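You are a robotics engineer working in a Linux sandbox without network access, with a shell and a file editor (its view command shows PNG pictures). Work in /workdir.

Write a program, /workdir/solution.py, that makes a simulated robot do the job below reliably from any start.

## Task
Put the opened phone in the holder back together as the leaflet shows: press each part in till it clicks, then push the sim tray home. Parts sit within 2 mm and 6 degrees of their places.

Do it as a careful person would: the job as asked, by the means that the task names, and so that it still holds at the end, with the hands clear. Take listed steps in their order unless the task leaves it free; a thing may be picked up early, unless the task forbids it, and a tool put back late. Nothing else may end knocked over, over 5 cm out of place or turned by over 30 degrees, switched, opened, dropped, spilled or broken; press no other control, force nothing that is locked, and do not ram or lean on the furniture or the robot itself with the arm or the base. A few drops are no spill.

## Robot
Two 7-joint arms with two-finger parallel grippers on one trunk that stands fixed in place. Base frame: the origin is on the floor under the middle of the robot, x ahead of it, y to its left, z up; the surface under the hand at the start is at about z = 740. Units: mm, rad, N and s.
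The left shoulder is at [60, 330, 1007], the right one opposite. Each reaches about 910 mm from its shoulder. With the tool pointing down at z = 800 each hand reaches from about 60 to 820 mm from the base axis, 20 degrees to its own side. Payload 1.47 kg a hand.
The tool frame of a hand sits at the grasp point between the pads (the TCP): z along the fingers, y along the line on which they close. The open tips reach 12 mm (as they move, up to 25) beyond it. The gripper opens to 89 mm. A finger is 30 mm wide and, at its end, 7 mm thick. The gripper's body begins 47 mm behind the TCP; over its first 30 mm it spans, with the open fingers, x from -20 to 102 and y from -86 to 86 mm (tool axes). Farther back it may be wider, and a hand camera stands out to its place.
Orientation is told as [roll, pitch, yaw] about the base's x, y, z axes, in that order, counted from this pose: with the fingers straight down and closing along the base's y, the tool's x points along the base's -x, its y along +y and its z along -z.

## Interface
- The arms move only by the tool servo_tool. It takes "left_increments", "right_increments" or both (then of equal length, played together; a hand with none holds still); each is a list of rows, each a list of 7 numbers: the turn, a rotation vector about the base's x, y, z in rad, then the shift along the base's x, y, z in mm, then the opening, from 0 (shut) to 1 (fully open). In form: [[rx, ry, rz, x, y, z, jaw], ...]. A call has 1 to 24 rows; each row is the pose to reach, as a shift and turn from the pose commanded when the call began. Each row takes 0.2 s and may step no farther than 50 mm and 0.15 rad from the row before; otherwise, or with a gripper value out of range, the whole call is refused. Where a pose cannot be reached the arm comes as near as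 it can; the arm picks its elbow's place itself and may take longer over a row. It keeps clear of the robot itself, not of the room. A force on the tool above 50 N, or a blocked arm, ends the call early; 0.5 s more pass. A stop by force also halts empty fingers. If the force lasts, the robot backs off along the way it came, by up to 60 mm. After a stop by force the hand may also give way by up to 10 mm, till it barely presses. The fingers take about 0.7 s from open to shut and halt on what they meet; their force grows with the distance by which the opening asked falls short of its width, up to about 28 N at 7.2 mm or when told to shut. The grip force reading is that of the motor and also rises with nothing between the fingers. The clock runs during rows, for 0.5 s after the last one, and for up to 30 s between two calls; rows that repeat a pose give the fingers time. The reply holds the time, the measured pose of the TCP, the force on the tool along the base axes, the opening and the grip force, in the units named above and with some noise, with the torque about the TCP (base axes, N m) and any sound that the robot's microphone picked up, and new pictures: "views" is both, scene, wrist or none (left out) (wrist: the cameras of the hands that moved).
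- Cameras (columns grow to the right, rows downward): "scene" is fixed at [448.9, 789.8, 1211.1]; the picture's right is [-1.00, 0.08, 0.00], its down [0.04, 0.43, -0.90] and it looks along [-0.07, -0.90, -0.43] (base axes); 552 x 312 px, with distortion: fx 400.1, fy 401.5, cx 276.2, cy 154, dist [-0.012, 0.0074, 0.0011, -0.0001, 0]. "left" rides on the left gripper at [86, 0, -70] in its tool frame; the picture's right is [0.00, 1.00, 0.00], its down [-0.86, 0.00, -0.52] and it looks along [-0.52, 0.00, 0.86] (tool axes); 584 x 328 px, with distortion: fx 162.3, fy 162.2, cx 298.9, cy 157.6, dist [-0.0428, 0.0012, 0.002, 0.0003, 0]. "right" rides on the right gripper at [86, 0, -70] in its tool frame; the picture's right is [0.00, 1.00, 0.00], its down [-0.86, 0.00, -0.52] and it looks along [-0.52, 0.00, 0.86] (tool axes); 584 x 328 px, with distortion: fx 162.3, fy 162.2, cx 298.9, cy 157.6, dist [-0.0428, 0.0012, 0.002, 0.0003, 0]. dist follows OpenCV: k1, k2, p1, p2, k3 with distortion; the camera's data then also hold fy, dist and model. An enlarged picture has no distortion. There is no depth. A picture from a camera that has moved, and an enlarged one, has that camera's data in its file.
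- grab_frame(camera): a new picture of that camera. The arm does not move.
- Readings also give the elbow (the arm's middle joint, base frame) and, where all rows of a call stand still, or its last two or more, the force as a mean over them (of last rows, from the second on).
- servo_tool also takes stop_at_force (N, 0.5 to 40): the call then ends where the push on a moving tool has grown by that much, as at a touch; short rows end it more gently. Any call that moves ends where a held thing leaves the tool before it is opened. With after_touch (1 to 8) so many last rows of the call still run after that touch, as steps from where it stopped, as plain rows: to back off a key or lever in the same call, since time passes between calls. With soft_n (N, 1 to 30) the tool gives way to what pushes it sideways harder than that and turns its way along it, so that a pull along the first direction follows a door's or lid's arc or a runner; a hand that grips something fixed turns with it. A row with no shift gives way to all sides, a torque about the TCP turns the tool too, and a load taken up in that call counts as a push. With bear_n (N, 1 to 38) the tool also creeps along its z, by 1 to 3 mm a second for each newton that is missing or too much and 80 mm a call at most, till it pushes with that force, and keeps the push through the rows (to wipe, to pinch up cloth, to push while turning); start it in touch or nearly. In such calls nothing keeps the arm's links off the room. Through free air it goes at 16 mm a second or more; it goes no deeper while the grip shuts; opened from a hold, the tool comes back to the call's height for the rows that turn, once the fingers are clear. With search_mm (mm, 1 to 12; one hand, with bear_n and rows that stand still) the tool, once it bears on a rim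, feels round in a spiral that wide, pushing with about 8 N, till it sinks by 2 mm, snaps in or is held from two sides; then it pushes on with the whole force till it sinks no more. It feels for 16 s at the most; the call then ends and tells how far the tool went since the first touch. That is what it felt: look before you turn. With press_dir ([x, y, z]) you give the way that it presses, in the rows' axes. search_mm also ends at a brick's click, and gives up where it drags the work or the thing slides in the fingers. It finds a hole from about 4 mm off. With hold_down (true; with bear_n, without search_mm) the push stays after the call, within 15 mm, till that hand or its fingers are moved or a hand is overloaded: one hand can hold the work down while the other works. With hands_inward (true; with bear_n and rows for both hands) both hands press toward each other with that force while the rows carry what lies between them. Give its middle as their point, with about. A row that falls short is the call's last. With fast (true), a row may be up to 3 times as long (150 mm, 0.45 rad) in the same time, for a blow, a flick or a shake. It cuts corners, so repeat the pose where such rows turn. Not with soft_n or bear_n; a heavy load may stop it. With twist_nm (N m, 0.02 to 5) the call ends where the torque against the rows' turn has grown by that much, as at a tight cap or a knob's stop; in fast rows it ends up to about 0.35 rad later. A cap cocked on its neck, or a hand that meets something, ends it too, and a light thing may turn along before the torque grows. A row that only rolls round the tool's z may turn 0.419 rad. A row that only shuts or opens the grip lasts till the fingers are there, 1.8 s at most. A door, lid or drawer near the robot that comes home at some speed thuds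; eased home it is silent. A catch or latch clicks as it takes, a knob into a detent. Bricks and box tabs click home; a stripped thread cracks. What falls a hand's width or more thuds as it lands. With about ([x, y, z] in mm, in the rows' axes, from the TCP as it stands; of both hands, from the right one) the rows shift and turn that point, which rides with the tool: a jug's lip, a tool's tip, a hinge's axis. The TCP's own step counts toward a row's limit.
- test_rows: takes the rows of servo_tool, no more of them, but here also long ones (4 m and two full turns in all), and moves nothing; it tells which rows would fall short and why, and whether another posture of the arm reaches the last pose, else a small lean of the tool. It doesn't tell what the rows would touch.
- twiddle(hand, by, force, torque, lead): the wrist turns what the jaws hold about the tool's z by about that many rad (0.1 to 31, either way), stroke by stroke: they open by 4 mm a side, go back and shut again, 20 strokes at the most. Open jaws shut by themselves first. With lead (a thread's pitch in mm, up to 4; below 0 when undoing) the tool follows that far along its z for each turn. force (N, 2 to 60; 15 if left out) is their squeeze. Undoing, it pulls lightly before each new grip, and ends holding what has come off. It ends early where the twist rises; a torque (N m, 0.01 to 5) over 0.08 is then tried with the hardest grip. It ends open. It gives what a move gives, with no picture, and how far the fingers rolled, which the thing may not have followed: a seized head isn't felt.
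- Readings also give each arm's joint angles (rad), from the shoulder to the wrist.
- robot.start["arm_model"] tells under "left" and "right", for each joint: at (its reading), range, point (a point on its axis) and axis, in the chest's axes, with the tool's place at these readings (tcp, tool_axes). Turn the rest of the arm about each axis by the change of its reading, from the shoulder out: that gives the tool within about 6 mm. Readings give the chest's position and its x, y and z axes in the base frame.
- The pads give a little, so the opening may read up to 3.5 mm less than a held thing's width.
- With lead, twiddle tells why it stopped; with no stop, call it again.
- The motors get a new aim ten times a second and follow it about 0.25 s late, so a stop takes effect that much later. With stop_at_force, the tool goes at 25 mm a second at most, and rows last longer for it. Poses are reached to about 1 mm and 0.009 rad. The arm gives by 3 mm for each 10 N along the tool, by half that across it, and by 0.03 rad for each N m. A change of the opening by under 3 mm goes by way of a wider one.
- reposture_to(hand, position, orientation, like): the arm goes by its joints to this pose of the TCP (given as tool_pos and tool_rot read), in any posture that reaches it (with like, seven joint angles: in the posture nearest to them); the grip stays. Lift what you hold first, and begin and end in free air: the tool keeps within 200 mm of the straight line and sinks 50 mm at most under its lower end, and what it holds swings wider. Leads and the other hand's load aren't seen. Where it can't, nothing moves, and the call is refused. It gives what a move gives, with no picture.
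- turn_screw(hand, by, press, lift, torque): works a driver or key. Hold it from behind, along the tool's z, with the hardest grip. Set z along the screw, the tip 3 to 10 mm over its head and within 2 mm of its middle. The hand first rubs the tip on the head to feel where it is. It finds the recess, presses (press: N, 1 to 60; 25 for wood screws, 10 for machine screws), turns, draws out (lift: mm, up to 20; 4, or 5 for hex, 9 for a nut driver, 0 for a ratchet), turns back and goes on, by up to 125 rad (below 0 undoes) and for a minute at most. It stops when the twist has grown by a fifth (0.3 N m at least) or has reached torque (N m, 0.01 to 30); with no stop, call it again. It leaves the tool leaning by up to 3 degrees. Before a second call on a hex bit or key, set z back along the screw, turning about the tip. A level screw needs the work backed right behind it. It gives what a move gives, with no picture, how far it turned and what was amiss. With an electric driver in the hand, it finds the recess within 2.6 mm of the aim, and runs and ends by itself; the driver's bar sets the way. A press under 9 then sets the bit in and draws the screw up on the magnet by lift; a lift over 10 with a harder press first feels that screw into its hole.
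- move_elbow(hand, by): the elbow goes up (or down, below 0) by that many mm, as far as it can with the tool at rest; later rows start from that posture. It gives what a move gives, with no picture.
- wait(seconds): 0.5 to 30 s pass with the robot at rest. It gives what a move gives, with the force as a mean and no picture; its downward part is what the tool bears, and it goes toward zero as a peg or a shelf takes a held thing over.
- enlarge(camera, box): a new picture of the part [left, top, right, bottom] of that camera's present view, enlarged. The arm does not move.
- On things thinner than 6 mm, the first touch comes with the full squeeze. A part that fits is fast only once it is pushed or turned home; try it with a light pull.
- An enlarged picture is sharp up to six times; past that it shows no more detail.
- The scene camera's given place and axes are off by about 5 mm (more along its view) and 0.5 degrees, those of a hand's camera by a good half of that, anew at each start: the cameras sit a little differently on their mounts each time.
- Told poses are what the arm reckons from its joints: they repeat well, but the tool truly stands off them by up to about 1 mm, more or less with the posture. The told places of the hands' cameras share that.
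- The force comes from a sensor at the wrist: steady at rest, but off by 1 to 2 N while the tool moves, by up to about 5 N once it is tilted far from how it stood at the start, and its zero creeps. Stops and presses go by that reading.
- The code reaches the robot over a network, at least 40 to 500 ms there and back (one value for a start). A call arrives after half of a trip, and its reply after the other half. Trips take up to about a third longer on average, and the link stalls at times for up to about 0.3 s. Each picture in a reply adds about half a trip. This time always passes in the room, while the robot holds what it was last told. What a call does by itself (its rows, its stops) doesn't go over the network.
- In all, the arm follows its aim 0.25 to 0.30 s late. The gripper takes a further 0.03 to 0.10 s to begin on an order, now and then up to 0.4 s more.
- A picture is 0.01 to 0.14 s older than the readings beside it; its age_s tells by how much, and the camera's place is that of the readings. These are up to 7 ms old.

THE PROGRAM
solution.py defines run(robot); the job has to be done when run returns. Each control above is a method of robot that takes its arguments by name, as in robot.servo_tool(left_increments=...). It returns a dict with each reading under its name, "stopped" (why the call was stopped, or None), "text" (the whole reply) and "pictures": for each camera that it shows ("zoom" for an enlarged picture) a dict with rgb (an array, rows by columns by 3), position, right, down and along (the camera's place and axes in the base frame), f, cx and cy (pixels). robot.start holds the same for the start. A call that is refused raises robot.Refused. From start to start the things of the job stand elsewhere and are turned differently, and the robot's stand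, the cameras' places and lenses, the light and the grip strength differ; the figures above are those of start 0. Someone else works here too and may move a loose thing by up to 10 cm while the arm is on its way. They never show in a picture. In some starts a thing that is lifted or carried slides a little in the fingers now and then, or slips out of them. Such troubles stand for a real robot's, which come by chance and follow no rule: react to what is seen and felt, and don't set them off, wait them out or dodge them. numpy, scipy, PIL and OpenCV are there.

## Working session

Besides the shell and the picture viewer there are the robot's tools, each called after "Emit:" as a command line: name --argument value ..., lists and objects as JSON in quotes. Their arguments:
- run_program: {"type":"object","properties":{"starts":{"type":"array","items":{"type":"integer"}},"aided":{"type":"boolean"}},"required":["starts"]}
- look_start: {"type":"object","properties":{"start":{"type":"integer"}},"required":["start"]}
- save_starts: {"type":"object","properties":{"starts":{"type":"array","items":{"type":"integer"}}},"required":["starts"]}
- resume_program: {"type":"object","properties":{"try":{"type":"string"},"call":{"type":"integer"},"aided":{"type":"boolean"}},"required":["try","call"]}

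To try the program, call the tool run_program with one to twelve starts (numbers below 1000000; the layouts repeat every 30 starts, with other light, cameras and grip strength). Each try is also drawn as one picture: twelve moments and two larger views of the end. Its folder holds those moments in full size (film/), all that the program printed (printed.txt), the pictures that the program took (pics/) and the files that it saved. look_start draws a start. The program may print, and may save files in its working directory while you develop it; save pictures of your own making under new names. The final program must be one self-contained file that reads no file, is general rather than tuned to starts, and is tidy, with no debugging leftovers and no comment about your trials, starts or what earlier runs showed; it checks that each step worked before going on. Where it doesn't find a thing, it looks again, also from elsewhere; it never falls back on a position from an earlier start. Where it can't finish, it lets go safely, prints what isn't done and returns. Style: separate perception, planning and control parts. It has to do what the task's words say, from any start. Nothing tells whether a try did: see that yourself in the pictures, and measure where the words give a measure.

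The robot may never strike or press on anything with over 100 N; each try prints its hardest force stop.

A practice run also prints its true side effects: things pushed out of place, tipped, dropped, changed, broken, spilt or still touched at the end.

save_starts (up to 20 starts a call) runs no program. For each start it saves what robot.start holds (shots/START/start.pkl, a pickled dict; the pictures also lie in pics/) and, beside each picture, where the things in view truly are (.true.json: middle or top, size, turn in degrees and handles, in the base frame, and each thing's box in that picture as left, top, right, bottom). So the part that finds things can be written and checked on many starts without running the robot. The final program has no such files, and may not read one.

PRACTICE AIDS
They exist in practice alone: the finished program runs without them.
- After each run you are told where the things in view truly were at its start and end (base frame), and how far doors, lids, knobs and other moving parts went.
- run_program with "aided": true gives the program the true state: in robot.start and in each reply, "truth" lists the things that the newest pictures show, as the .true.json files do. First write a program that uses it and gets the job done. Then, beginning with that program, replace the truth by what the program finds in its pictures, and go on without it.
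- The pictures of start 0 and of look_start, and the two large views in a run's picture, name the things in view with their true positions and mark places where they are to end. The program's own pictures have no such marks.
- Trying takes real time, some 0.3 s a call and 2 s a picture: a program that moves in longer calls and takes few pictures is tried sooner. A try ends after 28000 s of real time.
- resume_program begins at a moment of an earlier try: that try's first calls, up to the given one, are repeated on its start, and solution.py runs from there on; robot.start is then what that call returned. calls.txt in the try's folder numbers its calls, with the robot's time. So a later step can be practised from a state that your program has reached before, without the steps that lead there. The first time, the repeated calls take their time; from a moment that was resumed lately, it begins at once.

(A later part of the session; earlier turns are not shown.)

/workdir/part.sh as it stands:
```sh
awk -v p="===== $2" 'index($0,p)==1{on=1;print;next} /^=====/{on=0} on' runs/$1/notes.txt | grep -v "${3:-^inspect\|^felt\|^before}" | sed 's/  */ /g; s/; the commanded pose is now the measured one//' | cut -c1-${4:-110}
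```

Emit:
run_program --starts '[511,512,513,514,515,516,517,518,519,520,521,522]' --aided true

```text
start 511: the program ran to its end; ended at 921 s after 540 calls; force stops 0; side effects: none; picture: runs/056_start511/film.png
truly, at the start (base frame, mm): loaded sim tray middle [466.0, -288.0, 755.0], turned -70.0 degrees; green main board middle [587.0, 188.0, 755.0], turned -86.0 degrees; large silver camera middle [592.0, 118.0, 757.0], turned -86.0 degrees; small gold camera middle [595.0, 63.0, 756.0], turned -86.0 degrees; black earpiece middle [536.0, 59.0, 756.0], turned -86.0 degrees; round vibration motor middle [476.0, 56.0, 756.0], turned -86.0 degrees; blue charging board middle [468.0, 180.0, 756.0], turned -86.0 degrees; grey loudspeaker middle [472.0, 110.0, 756.0], turned -86.0 degrees; silver phone battery middle [605.0, -242.0, 756.0], turned -70.0 degrees; orange ribbon link middle [529.0, 164.0, 754.0], turned 4.0 degrees; black board shield middle [522.0, -272.0, 755.0], turned -70.0 degrees; teal back cover middle [591.0, -374.0, 759.0], turned -70.0 degrees; blue small parts mat middle [531.0, 129.0, 747.0], turned -86.0 degrees; opened teal phone middle [610.0, -100.0, 772.0], turned -90.0 degrees; blue large parts mat middle [574.0, -326.0, 750.0], turned -70.0 degrees
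truly, at the end (base frame, mm): green main board middle [658.0, -110.0, 773.0], turned -89.0 degrees; large silver camera middle [676.0, -74.0, 773.0], turned -90.0 degrees; small gold camera middle [657.0, -74.0, 773.0], turned -90.0 degrees; blue charging board middle [545.0, -95.0, 772.0], turned -91.0 degrees; grey loudspeaker middle [545.0, -123.0, 772.0], turned -91.0 degrees; orange ribbon link middle [597.0, -95.0, 774.0], turned -87.0 degrees; teal back cover middle [610.0, -100.0, 775.0], turned -90.0 degrees; blue large parts mat middle [574.0, -326.0, 750.0], turned -70.0 degrees; blue small parts mat middle [531.0, 129.0, 747.0], turned -86.0 degrees; opened teal phone middle [610.0, -100.0, 772.0], turned -90.0 degrees
FAILED []
real 532 s

start 512: the program ran to its end; ended at 984 s after 527 calls; force stops 0; side effects: none; picture: runs/056_start512/film.png
truly, at the start (base frame, mm): loaded sim tray middle [445.0, -224.0, 755.0], turned -82.0 degrees; green main board middle [601.0, 228.0, 755.0], turned -85.0 degrees; large silver camera middle [607.0, 158.0, 757.0], turned -85.0 degrees; blue charging board middle [481.0, 218.0, 756.0], turned -85.0 degrees; grey loudspeaker middle [487.0, 148.0, 756.0], turned -85.0 degrees; silver phone battery middle [590.0, -209.0, 756.0], turned -82.0 degrees; orange ribbon link middle [543.0, 203.0, 754.0], turned 5.0 degrees; black board shield middle [503.0, -220.0, 755.0], turned -82.0 degrees; teal back cover middle [549.0, -335.0, 759.0], turned -82.0 degrees; blue small parts mat middle [546.0, 168.0, 747.0], turned -85.0 degrees; opened teal phone middle [610.0, -50.0, 772.0], turned -90.0 degrees; blue large parts mat middle [542.0, -284.0, 750.0], turned -82.0 degrees
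truly, at the end (base frame, mm): loaded sim tray middle [658.0, -73.0, 771.0], turned -90.0 degrees; green main board middle [658.0, -59.0, 773.0], turned -89.0 degrees; large silver camera middle [676.0, -24.0, 773.0], turned -90.0 degrees; black earpiece middle [682.0, -58.0, 772.0], turned -91.0 degrees; blue charging board middle [545.0, -45.0, 772.0], turned -90.0 degrees; grey loudspeaker middle [545.0, -73.0, 772.0], turned -90.0 degrees; orange ribbon link middle [597.0, -45.0, 774.0], turned -90.0 degrees; teal back cover middle [610.0, -49.0, 775.0], turned -90.0 degrees; blue large parts mat middle [542.0, -284.0, 750.0], turned -82.0 degrees; blue small parts mat middle [546.0, 168.0, 747.0], turned -85.0 degrees; opened teal phone middle [610.0, -49.0, 772.0], turned -90.0 degrees
FAILED []
real 541 s

start 513: the program ran to its end; ended at 1168 s after 622 calls; force stops 0; side effects: none; picture: runs/056_start513/film.png
truly, at the start (base frame, mm): loaded sim tray middle [363.0, -233.0, 755.0], turned -77.0 degrees; green main board middle [629.0, 203.0, 755.0], turned -106.0 degrees; large silver camera middle [610.0, 136.0, 757.0], turned -106.0 degrees; small gold camera middle [594.0, 83.0, 756.0], turned -106.0 degrees; black earpiece middle [536.0, 100.0, 756.0], turned -106.0 degrees; blue charging board middle [514.0, 237.0, 756.0], turned -106.0 degrees; grey loudspeaker middle [494.0, 170.0, 756.0], turned -106.0 degrees; silver phone battery middle [506.0, -204.0, 756.0], turned -77.0 degrees; orange ribbon link middle [566.0, 201.0, 754.0], turned -16.0 degrees; black board shield middle [421.0, -224.0, 755.0], turned -77.0 degrees; teal back cover middle [477.0, -334.0, 759.0], turned -77.0 degrees; opened teal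 phone middle [510.0, -50.0, 772.0], turned -90.0 degrees; blue large parts mat middle [465.0, -283.0, 750.0], turned -77.0 degrees; blue small parts mat middle [556.0, 167.0, 747.0], turned -106.0 degrees
truly, at the end (base frame, mm): loaded sim tray middle [557.0, -73.0, 771.0], turned -90.0 degrees; green main board middle [558.0, -59.0, 773.0], turned -90.0 degrees; large silver camera middle [576.0, -24.0, 773.0], turned -87.0 degrees; small gold camera middle [557.0, -24.0, 773.0], turned -90.0 degrees; black earpiece middle [582.0, -58.0, 772.0], turned -89.0 degrees; round vibration motor middle [445.0, -22.0, 772.0], turned -83.0 degrees; blue charging board middle [445.0, -45.0, 772.0], turned -90.0 degrees; grey loudspeaker middle [445.0, -73.0, 772.0], turned -90.0 degrees; silver phone battery middle [498.0, -50.0, 772.0], turned -90.0 degrees; orange ribbon link middle [497.0, -45.0, 774.0], turned -90.0 degrees; teal back cover middle [510.0, -50.0, 775.0], turned -90.0 degrees; blue large parts mat middle [465.0, -283.0, 750.0], turned -77.0 degrees; blue small parts mat middle [556.0, 167.0, 747.0], turned -106.0 degrees; opened teal phone middle [510.0, -50.0, 772.0], turned -90.0 degrees
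FAILED []
real 660 s

start 514: the program ran to its end; ended at 998 s after 536 calls; force stops 0; side effects: none; picture: runs/056_start514/film.png
truly, at the start (base frame, mm): loaded sim tray middle [528.0, -232.0, 755.0], turned -89.0 degrees; green main board middle [684.0, 164.0, 755.0], turned -89.0 degrees; large silver camera middle [684.0, 94.0, 757.0], turned -89.0 degrees; small gold camera middle [685.0, 39.0, 756.0], turned -89.0 degrees; blue charging board middle [564.0, 163.0, 756.0], turned -89.0 degrees; grey loudspeaker middle [564.0, 93.0, 756.0], turned -89.0 degrees; silver phone battery middle [674.0, -234.0, 756.0], turned -89.0 degrees; orange ribbon link middle [624.0, 144.0, 754.0], turned 1.0 degrees; black board shield middle [586.0, -235.0, 755.0], turned -89.0 degrees; teal back cover middle [618.0, -355.0, 759.0], turned -89.0 degrees; blue small parts mat middle [624.0, 109.0, 747.0], turned -89.0 degrees; opened teal phone middle [560.0, -100.0, 772.0], turned -90.0 degrees
truly, at the end (base frame, mm): green main board middle [608.0, -109.0, 773.0], turned -90.0 degrees; large silver camera middle [626.0, -74.0, 773.0], turned -92.0 degrees; small gold camera middle [607.0, -74.0, 773.0], turned -90.0 degrees; blue charging board middle [495.0, -95.0, 772.0], turned -90.0 degrees; grey loudspeaker middle [495.0, -123.0, 772.0], turned -90.0 degrees; orange ribbon link middle [547.0, -95.0, 774.0], turned -87.0 degrees; teal back cover middle [560.0, -100.0, 775.0], turned -90.0 degrees; blue large parts mat middle [617.0, -303.0, 750.0], turned -89.0 degrees; opened teal phone middle [560.0, -100.0, 772.0], turned -90.0 degrees; blue small parts mat middle [624.0, 109.0, 747.0], turned -89.0 degrees; phone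 leaflet middle [886.0, -173.0, 873.0], turned -86.0 degrees
FAILED []
real 579 s

start 515: the program ran to its end; ended at 1036 s after 587 calls; force stops 0; side effects: none; picture: runs/056_start515/film.png
truly, at the start (base frame, mm): loaded sim tray middle [499.0, -191.0, 755.0], turned -111.0 degrees; green main board middle [684.0, 204.0, 755.0], turned -120.0 degrees; large silver camera middle [649.0, 143.0, 757.0], turned -120.0 degrees; small gold camera middle [621.0, 95.0, 756.0], turned -120.0 degrees; black earpiece middle [569.0, 125.0, 756.0], turned -120.0 degrees; blue charging board middle [579.0, 263.0, 756.0], turned -120.0 degrees; grey loudspeaker middle [545.0, 203.0, 756.0], turned -120.0 degrees; silver phone battery middle [634.0, -246.0, 756.0], turned -111.0 degrees; orange ribbon link middle [622.0, 216.0, 754.0], turned -30.0 degrees; black board shield middle [552.0, -215.0, 755.0], turned -111.0 degrees; teal back cover middle [538.0, -338.0, 759.0], turned -111.0 degrees; opened teal phone middle [510.0, -50.0, 772.0], turned -90.0 degrees; blue large parts mat middle [556.0, -290.0, 750.0], turned -111.0 degrees; blue small parts mat middle [604.0, 186.0, 747.0], turned -120.0 degrees
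truly, at the end (base frame, mm): loaded sim tray middle [558.0, -73.0, 771.0], turned -90.0 degrees; grey loudspeaker middle [445.0, -73.0, 772.0], turned -90.0 degrees; orange ribbon link middle [497.0, -45.0, 774.0], turned -90.0 degrees; teal back cover middle [510.0, -50.0, 775.0], turned -90.0 degrees; blue large parts mat middle [556.0, -290.0, 750.0], turned -111.0 degrees; blue small parts mat middle [604.0, 186.0, 747.0], turned -120.0 degrees; opened teal phone middle [510.0, -50.0, 772.0], turned -90.0 degrees
FAILED []
real 633 s

start 516: the program ran to its end; ended at 940 s after 534 calls; force stops 0; side effects: none; picture: runs/056_start516/film.png
truly, at the start (base frame, mm): loaded sim tray middle [417.0, -297.0, 755.0], turned -58.0 degrees; green main board middle [640.0, 216.0, 755.0], turned -86.0 degrees; large silver camera middle [645.0, 146.0, 757.0], turned -86.0 degrees; small gold camera middle [650.0, 92.0, 756.0], turned -86.0 degrees; black earpiece middle [590.0, 87.0, 756.0], turned -86.0 degrees; round vibration motor middle [530.0, 82.0, 756.0], turned -86.0 degrees; blue charging board middle [520.0, 207.0, 756.0], turned -86.0 degrees; grey loudspeaker middle [526.0, 137.0, 756.0], turned -86.0 degrees; silver phone battery middle [543.0, -223.0, 756.0], turned -58.0 degrees; orange ribbon link middle [582.0, 192.0, 754.0], turned 4.0 degrees; black board shield middle [468.0, -270.0, 755.0], turned -58.0 degrees; teal back cover middle [557.0, -356.0, 759.0], turned -58.0 degrees; opened teal phone middle [510.0, -50.0, 772.0], turned -90.0 degrees; blue large parts mat middle [530.0, -312.0, 750.0], turned -58.0 degrees; blue small parts mat middle [584.0, 157.0, 747.0], turned -86.0 degrees
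truly, at the end (base frame, mm): loaded sim tray middle [557.0, -73.0, 771.0], turned -90.0 degrees; green main board middle [557.0, -59.0, 773.0], turned -90.0 degrees; large silver camera middle [576.0, -24.0, 773.0], turned -90.0 degrees; small gold camera middle [556.0, -24.0, 773.0], turned -92.0 degrees; black earpiece middle [581.0, -58.0, 772.0], turned -90.0 degrees; blue charging board middle [444.0, -45.0, 772.0], turned -91.0 degrees; grey loudspeaker middle [444.0, -73.0, 772.0], turned -90.0 degrees; orange ribbon link middle [496.0, -45.0, 774.0], turned -87.0 degrees; teal back cover middle [510.0, -50.0, 775.0], turned -90.0 degrees; blue large parts mat middle [530.0, -312.0, 750.0], turned -58.0 degrees; blue small parts mat middle [584.0, 157.0, 747.0], turned -86.0 degrees; opened teal phone middle [510.0, -50.0, 772.0], turned -90.0 degrees
FAILED []
real 544 s

start 517: the program ran to its end; ended at 1020 s after 561 calls; force stops 0; side effects: none; picture: runs/056_start517/film.png
truly, at the start (base frame, mm): loaded sim tray middle [500.0, -274.0, 755.0], turned -94.0 degrees; green main board middle [638.0, 153.0, 755.0], turned -93.0 degrees; large silver camera middle [635.0, 83.0, 757.0], turned -93.0 degrees; small gold camera middle [632.0, 28.0, 756.0], turned -93.0 degrees; black earpiece middle [572.0, 31.0, 756.0], turned -93.0 degrees; blue charging board middle [519.0, 159.0, 756.0], turned -93.0 degrees; grey loudspeaker middle [515.0, 90.0, 756.0], turned -93.0 degrees; silver phone battery middle [645.0, -289.0, 756.0], turned -94.0 degrees; orange ribbon link middle [577.0, 136.0, 754.0], turned -3.0 degrees; black board shield middle [557.0, -282.0, 755.0], turned -94.0 degrees; teal back cover middle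 [579.0, -404.0, 759.0], turned -94.0 degrees; opened teal phone middle [610.0, -100.0, 772.0], turned -90.0 degrees; blue small parts mat middle [576.0, 101.0, 747.0], turned -93.0 degrees; blue large parts mat middle [582.0, -352.0, 750.0], turned -94.0 degrees
truly, at the end (base frame, mm): loaded sim tray middle [657.0, -123.0, 771.0], turned -90.0 degrees; green main board middle [657.0, -110.0, 773.0], turned -91.0 degrees; large silver camera middle [676.0, -74.0, 773.0], turned -90.0 degrees; small gold camera middle [656.0, -74.0, 773.0], turned -88.0 degrees; blue charging board middle [544.0, -95.0, 772.0], turned -89.0 degrees; grey loudspeaker middle [544.0, -123.0, 772.0], turned -90.0 degrees; orange ribbon link middle [597.0, -95.0, 774.0], turned -89.0 degrees; teal back cover middle [610.0, -100.0, 775.0], turned -90.0 degrees; blue large parts mat middle [582.0, -352.0, 750.0], turned -94.0 degrees; opened teal phone middle [610.0, -100.0, 772.0], turned -90.0 degrees; blue small parts mat middle [576.0, 101.0, 747.0], turned -93.0 degrees
FAILED []
real 601 s

start 518: the program ran to its end; ended at 1059 s after 524 calls; force stops 0; side effects: none; picture: runs/056_start518/film.png
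truly, at the start (base frame, mm): loaded sim tray middle [538.0, -231.0, 755.0], turned -99.0 degrees; green main board middle [634.0, 193.0, 755.0], turned -116.0 degrees; large silver camera middle [604.0, 130.0, 757.0], turned -116.0 degrees; small gold camera middle [580.0, 80.0, 756.0], turned -116.0 degrees; black earpiece middle [526.0, 106.0, 756.0], turned -116.0 degrees; round vibration motor middle [472.0, 132.0, 756.0], turned -116.0 degrees; blue charging board middle [526.0, 245.0, 756.0], turned -116.0 degrees; grey loudspeaker middle [496.0, 182.0, 756.0], turned -116.0 degrees; silver phone battery middle [681.0, -259.0, 756.0], turned -99.0 degrees; orange ribbon link middle [571.0, 201.0, 754.0], turned -26.0 degrees; black board shield middle [594.0, -245.0, 755.0], turned -99.0 degrees; teal back cover middle [604.0, -368.0, 759.0], turned -99.0 degrees; opened teal phone middle [560.0, -50.0, 772.0], turned -90.0 degrees; blue small parts mat middle [556.0, 170.0, 747.0], turned -116.0 degrees; blue large parts mat middle [613.0, -317.0, 750.0], turned -99.0 degrees
truly, at the end (base frame, mm): loaded sim tray middle [607.0, -73.0, 771.0], turned -90.0 degrees; green main board middle [607.0, -59.0, 773.0], turned -90.0 degrees; large silver camera middle [626.0, -24.0, 773.0], turned -91.0 degrees; small gold camera middle [606.0, -24.0, 773.0], turned -93.0 degrees; blue charging board middle [494.0, -45.0, 772.0], turned -90.0 degrees; grey loudspeaker middle [494.0, -73.0, 772.0], turned -90.0 degrees; orange ribbon link middle [547.0, -45.0, 774.0], turned -87.0 degrees; teal back cover middle [560.0, -49.0, 775.0], turned -90.0 degrees; blue large parts mat middle [613.0, -317.0, 750.0], turned -99.0 degrees; blue small parts mat middle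 [556.0, 170.0, 747.0], turned -116.0 degrees; opened teal phone middle [560.0, -49.0, 772.0], turned -90.0 degrees
FAILED []
real 577 s

start 519: the program ran to its end; ended at 1027 s after 525 calls; force stops 0; side effects: none; picture: runs/056_start519/film.png
truly, at the start (base frame, mm): loaded sim tray middle [496.0, -306.0, 755.0], turned -74.0 degrees; green main board middle [642.0, 190.0, 755.0], turned -63.0 degrees; large silver camera middle [673.0, 127.0, 757.0], turned -63.0 degrees; small gold camera middle [698.0, 78.0, 756.0], turned -63.0 degrees; black earpiece middle [645.0, 51.0, 756.0], turned -63.0 degrees; blue charging board middle [535.0, 135.0, 756.0], turned -63.0 degrees; grey loudspeaker middle [567.0, 73.0, 756.0], turned -63.0 degrees; silver phone battery middle [638.0, -271.0, 756.0], turned -74.0 degrees; orange ribbon link middle [597.0, 145.0, 754.0], turned 27.0 degrees; black board shield middle [553.0, -295.0, 755.0], turned -74.0 degrees; teal back cover middle [615.0, -402.0, 759.0], turned -74.0 degrees; opened teal phone middle [560.0, -150.0, 772.0], turned -90.0 degrees; blue small parts mat middle [613.0, 113.0, 747.0], turned -63.0 degrees; blue large parts mat middle [600.0, -352.0, 750.0], turned -74.0 degrees
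truly, at the end (base frame, mm): green main board middle [607.0, -159.0, 773.0], turned -89.0 degrees; large silver camera middle [626.0, -124.0, 773.0], turned -88.0 degrees; blue charging board middle [494.0, -145.0, 772.0], turned -89.0 degrees; grey loudspeaker middle [494.0, -173.0, 772.0], turned -90.0 degrees; silver phone battery middle [547.0, -149.0, 772.0], turned -90.0 degrees; orange ribbon link middle [546.0, -145.0, 774.0], turned -89.0 degrees; teal back cover middle [560.0, -149.0, 775.0], turned -90.0 degrees; blue large parts mat middle [600.0, -352.0, 750.0], turned -74.0 degrees; opened teal phone middle [560.0, -149.0, 772.0], turned -90.0 degrees; blue small parts mat middle [613.0, 113.0, 747.0], turned -63.0 degrees
FAILED []
real 572 s

start 520: the program ran to its end; ended at 962 s after 529 calls; force stops 0; side effects: none; picture: runs/056_start520/film.png
truly, at the start (base frame, mm): loaded sim tray middle [494.0, -186.0, 755.0], turned -91.0 degrees; green main board middle [565.0, 208.0, 755.0], turned -80.0 degrees; large silver camera middle [577.0, 139.0, 757.0], turned -80.0 degrees; small gold camera middle [587.0, 85.0, 756.0], turned -80.0 degrees; black earpiece middle [528.0, 75.0, 756.0], turned -80.0 degrees; blue charging board middle [447.0, 188.0, 756.0], turned -80.0 degrees; grey loudspeaker middle [459.0, 119.0, 756.0], turned -80.0 degrees; silver phone battery middle [640.0, -192.0, 756.0], turned -91.0 degrees; orange ribbon link middle [510.0, 178.0, 754.0], turned 10.0 degrees; black board shield middle [552.0, -191.0, 755.0], turned -91.0 degrees; teal back cover middle [580.0, -311.0, 759.0], turned -91.0 degrees; blue small parts mat middle [516.0, 144.0, 747.0], turned -80.0 degrees; opened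 teal phone middle [560.0, -50.0, 772.0], turned -90.0 degrees; blue large parts mat middle [581.0, -259.0, 750.0], turned -91.0 degrees
truly, at the end (base frame, mm): loaded sim tray middle [607.0, -73.0, 771.0], turned -90.0 degrees; green main board middle [607.0, -59.0, 773.0], turned -89.0 degrees; large silver camera middle [626.0, -24.0, 773.0], turned -88.0 degrees; small gold camera middle [606.0, -24.0, 773.0], turned -91.0 degrees; blue charging board middle [494.0, -45.0, 772.0], turned -91.0 degrees; grey loudspeaker middle [494.0, -73.0, 772.0], turned -90.0 degrees; orange ribbon link middle [546.0, -45.0, 774.0], turned -90.0 degrees; teal back cover middle [560.0, -49.0, 775.0], turned -90.0 degrees; blue large parts mat middle [581.0, -259.0, 750.0], turned -91.0 degrees; blue small parts mat middle [516.0, 144.0, 747.0], turned -80.0 degrees; opened teal phone middle [560.0, -49.0, 772.0], turned -90.0 degrees; phone leaflet middle [857.0, -135.0, 873.0], turned -89.0 degrees
FAILED []
real 553 s

start 521: the program ran to its end; ended at 935 s after 553 calls; force stops 0; side effects: none; picture: runs/056_start521/film.png
truly, at the start (base frame, mm): loaded sim tray middle [548.0, -181.0, 755.0], turned -86.0 degrees; green main board middle [679.0, 177.0, 755.0], turned -119.0 degrees; large silver camera middle [645.0, 116.0, 757.0], turned -119.0 degrees; small gold camera middle [619.0, 68.0, 756.0], turned -119.0 degrees; blue charging board middle [575.0, 236.0, 756.0], turned -119.0 degrees; grey loudspeaker middle [541.0, 174.0, 756.0], turned -119.0 degrees; silver phone battery middle [693.0, -176.0, 756.0], turned -86.0 degrees; orange ribbon link middle [617.0, 189.0, 754.0], turned -29.0 degrees; black board shield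 middle [606.0, -181.0, 755.0], turned -86.0 degrees; teal back cover middle [643.0, -299.0, 759.0], turned -86.0 degrees; blue small parts mat middle [600.0, 158.0, 747.0], turned -119.0 degrees; opened teal phone middle [560.0, -50.0, 772.0], turned -90.0 degrees
truly, at the end (base frame, mm): loaded sim tray middle [608.0, -73.0, 771.0], turned -90.0 degrees; green main board middle [608.0, -60.0, 773.0], turned -89.0 degrees; large silver camera middle [626.0, -24.0, 773.0], turned -89.0 degrees; small gold camera middle [607.0, -24.0, 773.0], turned -89.0 degrees; blue charging board middle [495.0, -45.0, 772.0], turned -90.0 degrees; grey loudspeaker middle [495.0, -73.0, 772.0], turned -90.0 degrees; silver phone battery middle [548.0, -50.0, 772.0], turned -90.0 degrees; orange ribbon link middle [547.0, -45.0, 774.0], turned -90.0 degrees; teal back cover middle [560.0, -50.0, 775.0], turned -90.0 degrees; blue large parts mat middle [640.0, -247.0, 750.0], turned -86.0 degrees; blue small parts mat middle [600.0, 158.0, 747.0], turned -119.0 degrees; opened teal phone middle [560.0, -50.0, 772.0], turned -90.0 degrees
FAILED []
real 565 s

start 522: the program ran to its end; ended at 1283 s after 608 calls; force stops 0; side effects: none; picture: runs/056_start522/film.png
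truly, at the start (base frame, mm): loaded sim tray middle [592.0, -266.0, 755.0], turned -85.0 degrees; green main board middle [762.0, 177.0, 755.0], turned -112.0 degrees; large silver camera middle [737.0, 112.0, 757.0], turned -112.0 degrees; small gold camera middle [716.0, 61.0, 756.0], turned -112.0 degrees; black earpiece middle [661.0, 83.0, 756.0], turned -112.0 degrees; round vibration motor middle [605.0, 105.0, 756.0], turned -112.0 degrees; blue charging board middle [651.0, 222.0, 756.0], turned -112.0 degrees; grey loudspeaker middle [625.0, 156.0, 756.0], turned -112.0 degrees; silver phone battery middle [738.0, -258.0, 756.0], turned -85.0 degrees; orange ribbon link middle [699.0, 181.0, 754.0], turned -22.0 degrees; black board shield middle [651.0, -265.0, 755.0], turned -85.0 degrees; teal back cover middle [690.0, -382.0, 759.0], turned -85.0 degrees; opened teal phone middle [660.0, -100.0, 772.0], turned -90.0 degrees
truly, at the end (base frame, mm): green main board middle [707.0, -109.0, 773.0], turned -90.0 degrees; large silver camera middle [726.0, -74.0, 773.0], turned -90.0 degrees; small gold camera middle [706.0, -74.0, 773.0], turned -91.0 degrees; black earpiece middle [731.0, -108.0, 772.0], turned -90.0 degrees; round vibration motor middle [594.0, -71.0, 772.0], turned -94.0 degrees; blue charging board middle [594.0, -95.0, 772.0], turned -91.0 degrees; grey loudspeaker middle [594.0, -123.0, 772.0], turned -90.0 degrees; orange ribbon link middle [646.0, -95.0, 774.0], turned -90.0 degrees; teal back cover middle [660.0, -99.0, 775.0], turned -90.0 degrees; blue large parts mat middle [686.0, -330.0, 750.0], turned -85.0 degrees; blue small parts mat middle [686.0, 148.0, 747.0], turned -112.0 degrees; opened teal phone middle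 [660.0, -99.0, 772.0], turned -90.0 degrees
FAILED []
real 693 s
```

```bash
cd /workdir; cp -r src old/src_056; for r in runs/056_*; do echo "$r: $(grep -c RETRY $r/notes.txt) retries; $(grep 'overhang' $r/notes.txt | awk '{print $4}' | tr '\n' ' ')"; grep "RETRY\|TROUBLE\|pop\|dragged\|shoved\|pinch \|unwinding\|found" $r/notes.txt | cut -c1-110 | sed 's/  */ /g'; done
```

```text
runs/056_start511: 0 retries; 15.50 0.00 
runs/056_start512: 1 retries; 14.25 0.00 
RETRY it left the fingers
runs/056_start513: 1 retries; 13.50 13.25 -0.12 
RETRY it tips over in the fingers
* pinch 49 48.00 [ 488.58 -46.99 799.95 -170.91] to [496.87 -46.01 774.36 -0.15]
* pinch short by 2.44 slack 4.30
* found [-13.73 4.03 36.67] tilt 0 err [-0. -0. 1.] true tilt 0 472s
* pinch 46 48.00 [489.35 -41.99 800.54 149.48] to [497.03 -46.05 774.13 -0.1 ]
* pinch short by 1.86 slack 4.30
runs/056_start514: 0 retries; 14.00 0.00 
runs/056_start515: 1 retries; 13.75 -0.25 
RETRY it left the fingers
* found [ 41.91 230.26 13.21] tilt 90 err [-1. -0. -0.] true tilt 90 324s
* pinch 76 63.00 [554.14 164.73 780.2 -80.95] to None
* pinch short by -0.33 slack 2.15
* found [ 46.35 212.26 7.57] tilt 0 err [-1. -0. 1.] true tilt 0 359s
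* pinch 98 48.00 [556.31 170.34 771.66 89.82] to [443.65 -73.36 769.6 -0.19]
* pinch short by 0.04 slack 2.15
* pinch 50 48.00 [ 487.3 -46.52 799.26 -170.77] to [495.68 -45.3 773.64 -0.15]
* pinch short by 2.64 slack 4.30
runs/056_start516: 0 retries; 12.75 0.00 
runs/056_start517: 1 retries; 14.00 0.25 
RETRY it tips over in the fingers
runs/056_start518: 0 retries; 15.25 0.00 
* dragged 4 [-0.23 -0.02 -0. ] 3.53 [ 1.1 -1.4 2.8] False
runs/056_start519: 0 retries; 14.00 0.25 
runs/056_start520: 0 retries; 14.00 0.00 
runs/056_start521: 0 retries; 14.62 0.12 
* pinch 30 48.00 [ 538.63 -46.18 800.16 -174.42] to [546.71 -45.44 774.56 -0.26]
* pinch short by 2.55 slack 4.30
runs/056_start522: 2 retries; 13.75 0.00 
RETRY it does not click
RETRY it left the fingers
* found [-46.55 147.58 2.99] tilt 0 err [-1. -0. 2.] true tilt 0 379s
* pinch 25 48.00 [615.86 56.02 768.24 79.83] to [ 594.07 -123.1 770.76 -0.44]
* pinch short by 0.26 slack 2.15
* pinch 25 48.00 [ 638.5 -97.53 800.46 -166.48] to [646.55 -95.75 774.82 -0.52]
* pinch short by 2.44 slack 4.30
```

View /workdir/runs/056_start522/film.png

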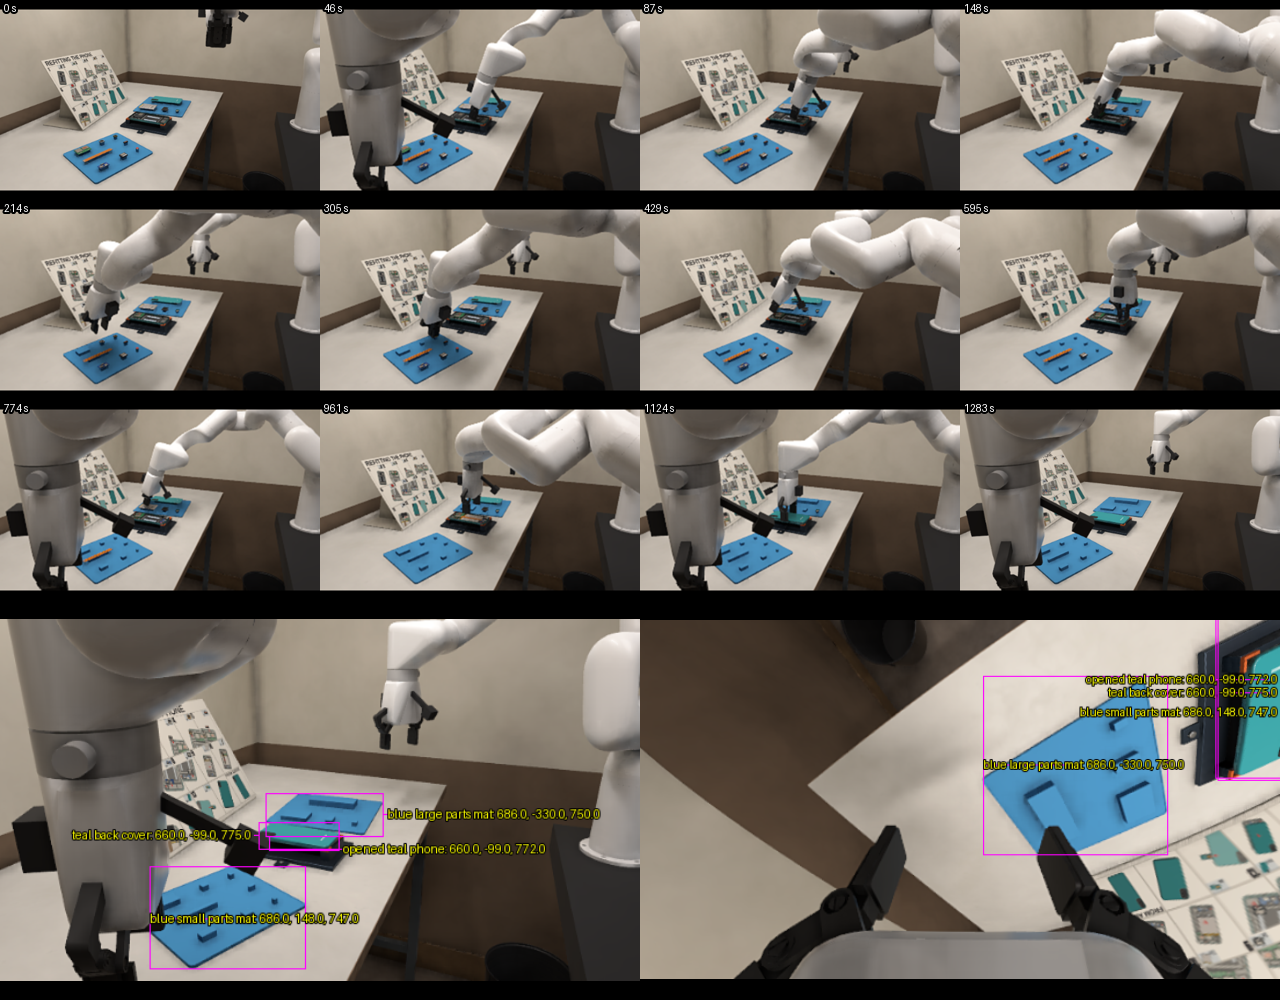

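```bash
cd /workdir && for r in 511 512 513 514 515 516 517 518 519 520 521 522; do echo "-- $r"; ./part.sh 056_start$r ribbon '^inspect\|^felt\|^before\|^approach\|^overview\|^=====\|heard\|^blot\|^suspect\|^confirm\|^hunt\|^mat\|both\|^press' 90 | head -12; done
```

```text
-- 511
grip 12.20 9.0 30
in hand ribbon [-0.2 0.2 0.1 -0.4 -0. 0. ] s0.73 c0.78 #60
down True [ 0.04 -0.39 -0. ] 2.35
in phone ribbon [ 0.3 -0.1 0. -0.1 -0.4 2.4] s0.93 c0.99 #62
in phone ribbon [ 0.2 0.4 0. 0.3 -0.2 2.5] s0.89 c0.99 #64
-- 512
grip 12.00 10.8 30
in hand ribbon [-0.6 0. 0.8 -7.1 -0.1 0.2] s0.72 c0.80 #58
down True [ 0. -0.29 -0. ] 3.95
in phone ribbon [ 0.2 0.2 0.1 0.6 -0.5 -0.5] s0.99 c0.99 #60
in phone ribbon [ 0.1 0.1 0.1 -0.3 -0.2 -0.4] s0.96 c0.99 #62
-- 513
grip 12.00 8.0 30
in hand ribbon [ 0.6 -0.1 0.4 -0.1 -0.6 0.2] s0.76 c0.86 #70
down True [ 0.6 0.11 -0. ] 2.59
down True [-0.3 0.01 -0. ] 2.49
in phone ribbon [ 0.2 0.1 0. -0.5 -0.4 9. ] s0.98 c0.99 #72
* pinch 49 48.00 [ 488.58 -46.99 799.95 -170.91] to [496.87 -46.01 774.36 -0.15]
* pinch short by 2.44 slack 4.30
grip 12.00 10.4 48
in hand ribbon [ 0. 0.4 0.3 -0.2 0.3 1.8] s0.92 c0.41 #75
down True [-0.5 0.45 -0. ] 1.77
down True [ 0.1 -0.05 -0. ] 1.67
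in phone ribbon [ 7.6 -7.5 0. -10.7 2.4 -16.8] s0.46 c0.55 #77
-- 514
grip 12.00 10.3 30
in hand ribbon [-0.4 0.2 0.5 -3.7 -0.1 0.1] s0.77 c0.75 #63
down True [ 0.62 0.54 -0. ] 3.49
down True [ 0.02 -0.16 -0. ] 3.19
in phone ribbon [ 0.3 0.5 0. -0.1 -0.3 2.5] s0.93 c0.99 #65
in phone ribbon [-0. 0.2 0. 0.3 -0.2 2.5] s0.90 c0.99 #67
-- 515
grip 11.90 10.3 30
in hand ribbon [ 0.2 0.6 0.7 3.4 -1. 0. ] s0.70 c0.86 #71
down True [ 0.23 0.57 -0. ] 3.06
down True [-0.27 -0.23 -0. ] 3.25
in phone ribbon [ 0.1 0. 0.1 -0.3 -0.3 9.3] s0.98 c1.00 #73
* pinch 50 48.00 [ 487.3 -46.52 799.26 -170.77] to [495.68 -45.3 773.64 -0.15]
* pinch short by 2.64 slack 4.30
grip 11.90 11.2 48
in hand ribbon [ 0.4 -0.3 0.3 -1.2 1.7 0. ] s0.94 c0.37 #76
down True [ 0.31 -0.19 -0. ] 1.57
in phone ribbon [ 0.5 0.5 0.1 -0.4 -0.5 0.4] s0.88 c0.99 #78
in phone ribbon [ 0.2 0.1 0. -0.3 -0.2 0.2] s0.91 c0.99 #80
-- 516
grip 11.90 8.2 30
in hand ribbon [-0.1 -0.1 0.5 4. -0.8 0. ] s0.76 c0.81 #62
down True [ 0.43 0.11 -0. ] 3.57
down True [-0.57 -0.39 -0. ] 3.47
down True [ 0.23 0.11 -0. ] 3.79
in phone ribbon [ 0.2 -0.1 0.1 -0.6 -0.4 2.9] s0.96 c0.99 #64
in phone ribbon [ 0.1 0.1 0.1 -0.2 -0.3 3. ] s0.97 c0.99 #66
-- 517
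grip 11.90 7.7 30
in hand ribbon [ 0.7 0.2 0.5 -3.3 -0.9 0.2] s0.64 c0.82 #69
down True [ 0.45 -0.25 -0. ] 3.29
down True [ 0.35 0.55 -0. ] 3.19
down True [-0.65 0.05 -0. ] 3.09
down True [-0.05 -0.55 -0. ] 2.90
in phone ribbon [ 0.1 0.2 0.1 -0.6 -0.5 0.4] s0.92 c0.99 #71
in phone ribbon [ 0.1 0.1 0. -0.3 -0.3 0.3] s0.95 c0.99 #73
-- 518
grip 12.00 4.9 30
in hand ribbon [ 0.3 -0.2 0.6 -3.2 -0.1 0.1] s0.77 c0.91 #62
down True [-0.11 -0.32 -0. ] 2.42
in phone ribbon [ 0.5 -0.2 0. -0.2 -0.3 2.7] s0.90 c0.99 #64
in phone ribbon [ 0.1 0.2 0. -0.1 -0. 2.7] s0.90 c0.99 #66
-- 519
grip 11.80 4.4 30
in hand ribbon [ 0.1 -0.1 0.1 2.7 0.1 -0.9] s0.75 c0.77 #60
down True [ 0.09 -0.11 -0. ] 2.17
in phone ribbon [ 0.4 -0.3 0.1 0.1 -0.5 0.4] s0.99 c0.99 #62
in phone ribbon [ 0.1 0.2 0. -0.2 -0.2 0.5] s0.96 c0.99 #64
-- 520
grip 12.10 7.3 30
in hand ribbon [-0.2 0.3 0.1 1.2 -0.1 0. ] s0.83 c0.87 #58
down True [ 0.02 -0.14 -0. ] 1.97
in phone ribbon [ 0.2 0. 0.1 0.1 -0.5 0. ] s0.92 c0.99 #60
in phone ribbon [ 0.2 0.2 0. 0.3 -0.2 0.1] s0.88 c0.99 #62
-- 521
grip 11.90 9.3 30
in hand ribbon [-0.3 0.3 1. 9. -0.8 -0. ] s0.61 c0.87 #59
down True [ 0.44 0.22 -0. ] 4.81
down True [-0.46 -0.48 -0. ] 4.71
down True [ 0.04 0.02 -0. ] 4.81
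in phone ribbon [ 0.4 -0.1 0. -0.4 -0.3 5.5] s0.97 c0.99 #61
* pinch 30 48.00 [ 538.63 -46.18 800.16 -174.42] to [546.71 -45.44 774.56 -0.26]
* pinch short by 2.55 slack 4.30
grip 11.90 9.4 48
in hand ribbon [-0. -0.3 0.4 0.3 1.6 0.1] s0.95 c0.41 #64
down True [-0. -0.11 -0. ] 1.59
in phone ribbon [ 0.2 0.5 0.1 -0.4 -0.4 -0.4] s0.96 c0.99 #66
-- 522
grip 11.90 10.3 30
in hand ribbon [ 0.3 0.4 1.2 5.5 -1. 0.1] s0.77 c0.91 #66
down True [-0.04 -0.15 -0. ] 3.63
in phone ribbon [ 0.3 -0.1 0.1 -0.6 -0.4 13.7] s0.86 c1.00 #68
* pinch 25 48.00 [ 638.5 -97.53 800.46 -166.48] to [646.55 -95.75 774.82 -0.52]
* pinch short by 2.44 slack 4.30
grip 11.90 11.4 48
in hand ribbon [ 0.3 0.1 0.4 -0.6 1.3 -0.4] s0.95 c0.45 #71
down True [-0.05 0.03 -0. ] 1.95
in phone ribbon [-0.1 0.4 0.1 0.4 -0.4 -0. ] s0.87 c1.00 #73
in phone ribbon [ 0.1 0.1 0. 0.3 -0.2 0. ] s0.85 c1.00 #75
```

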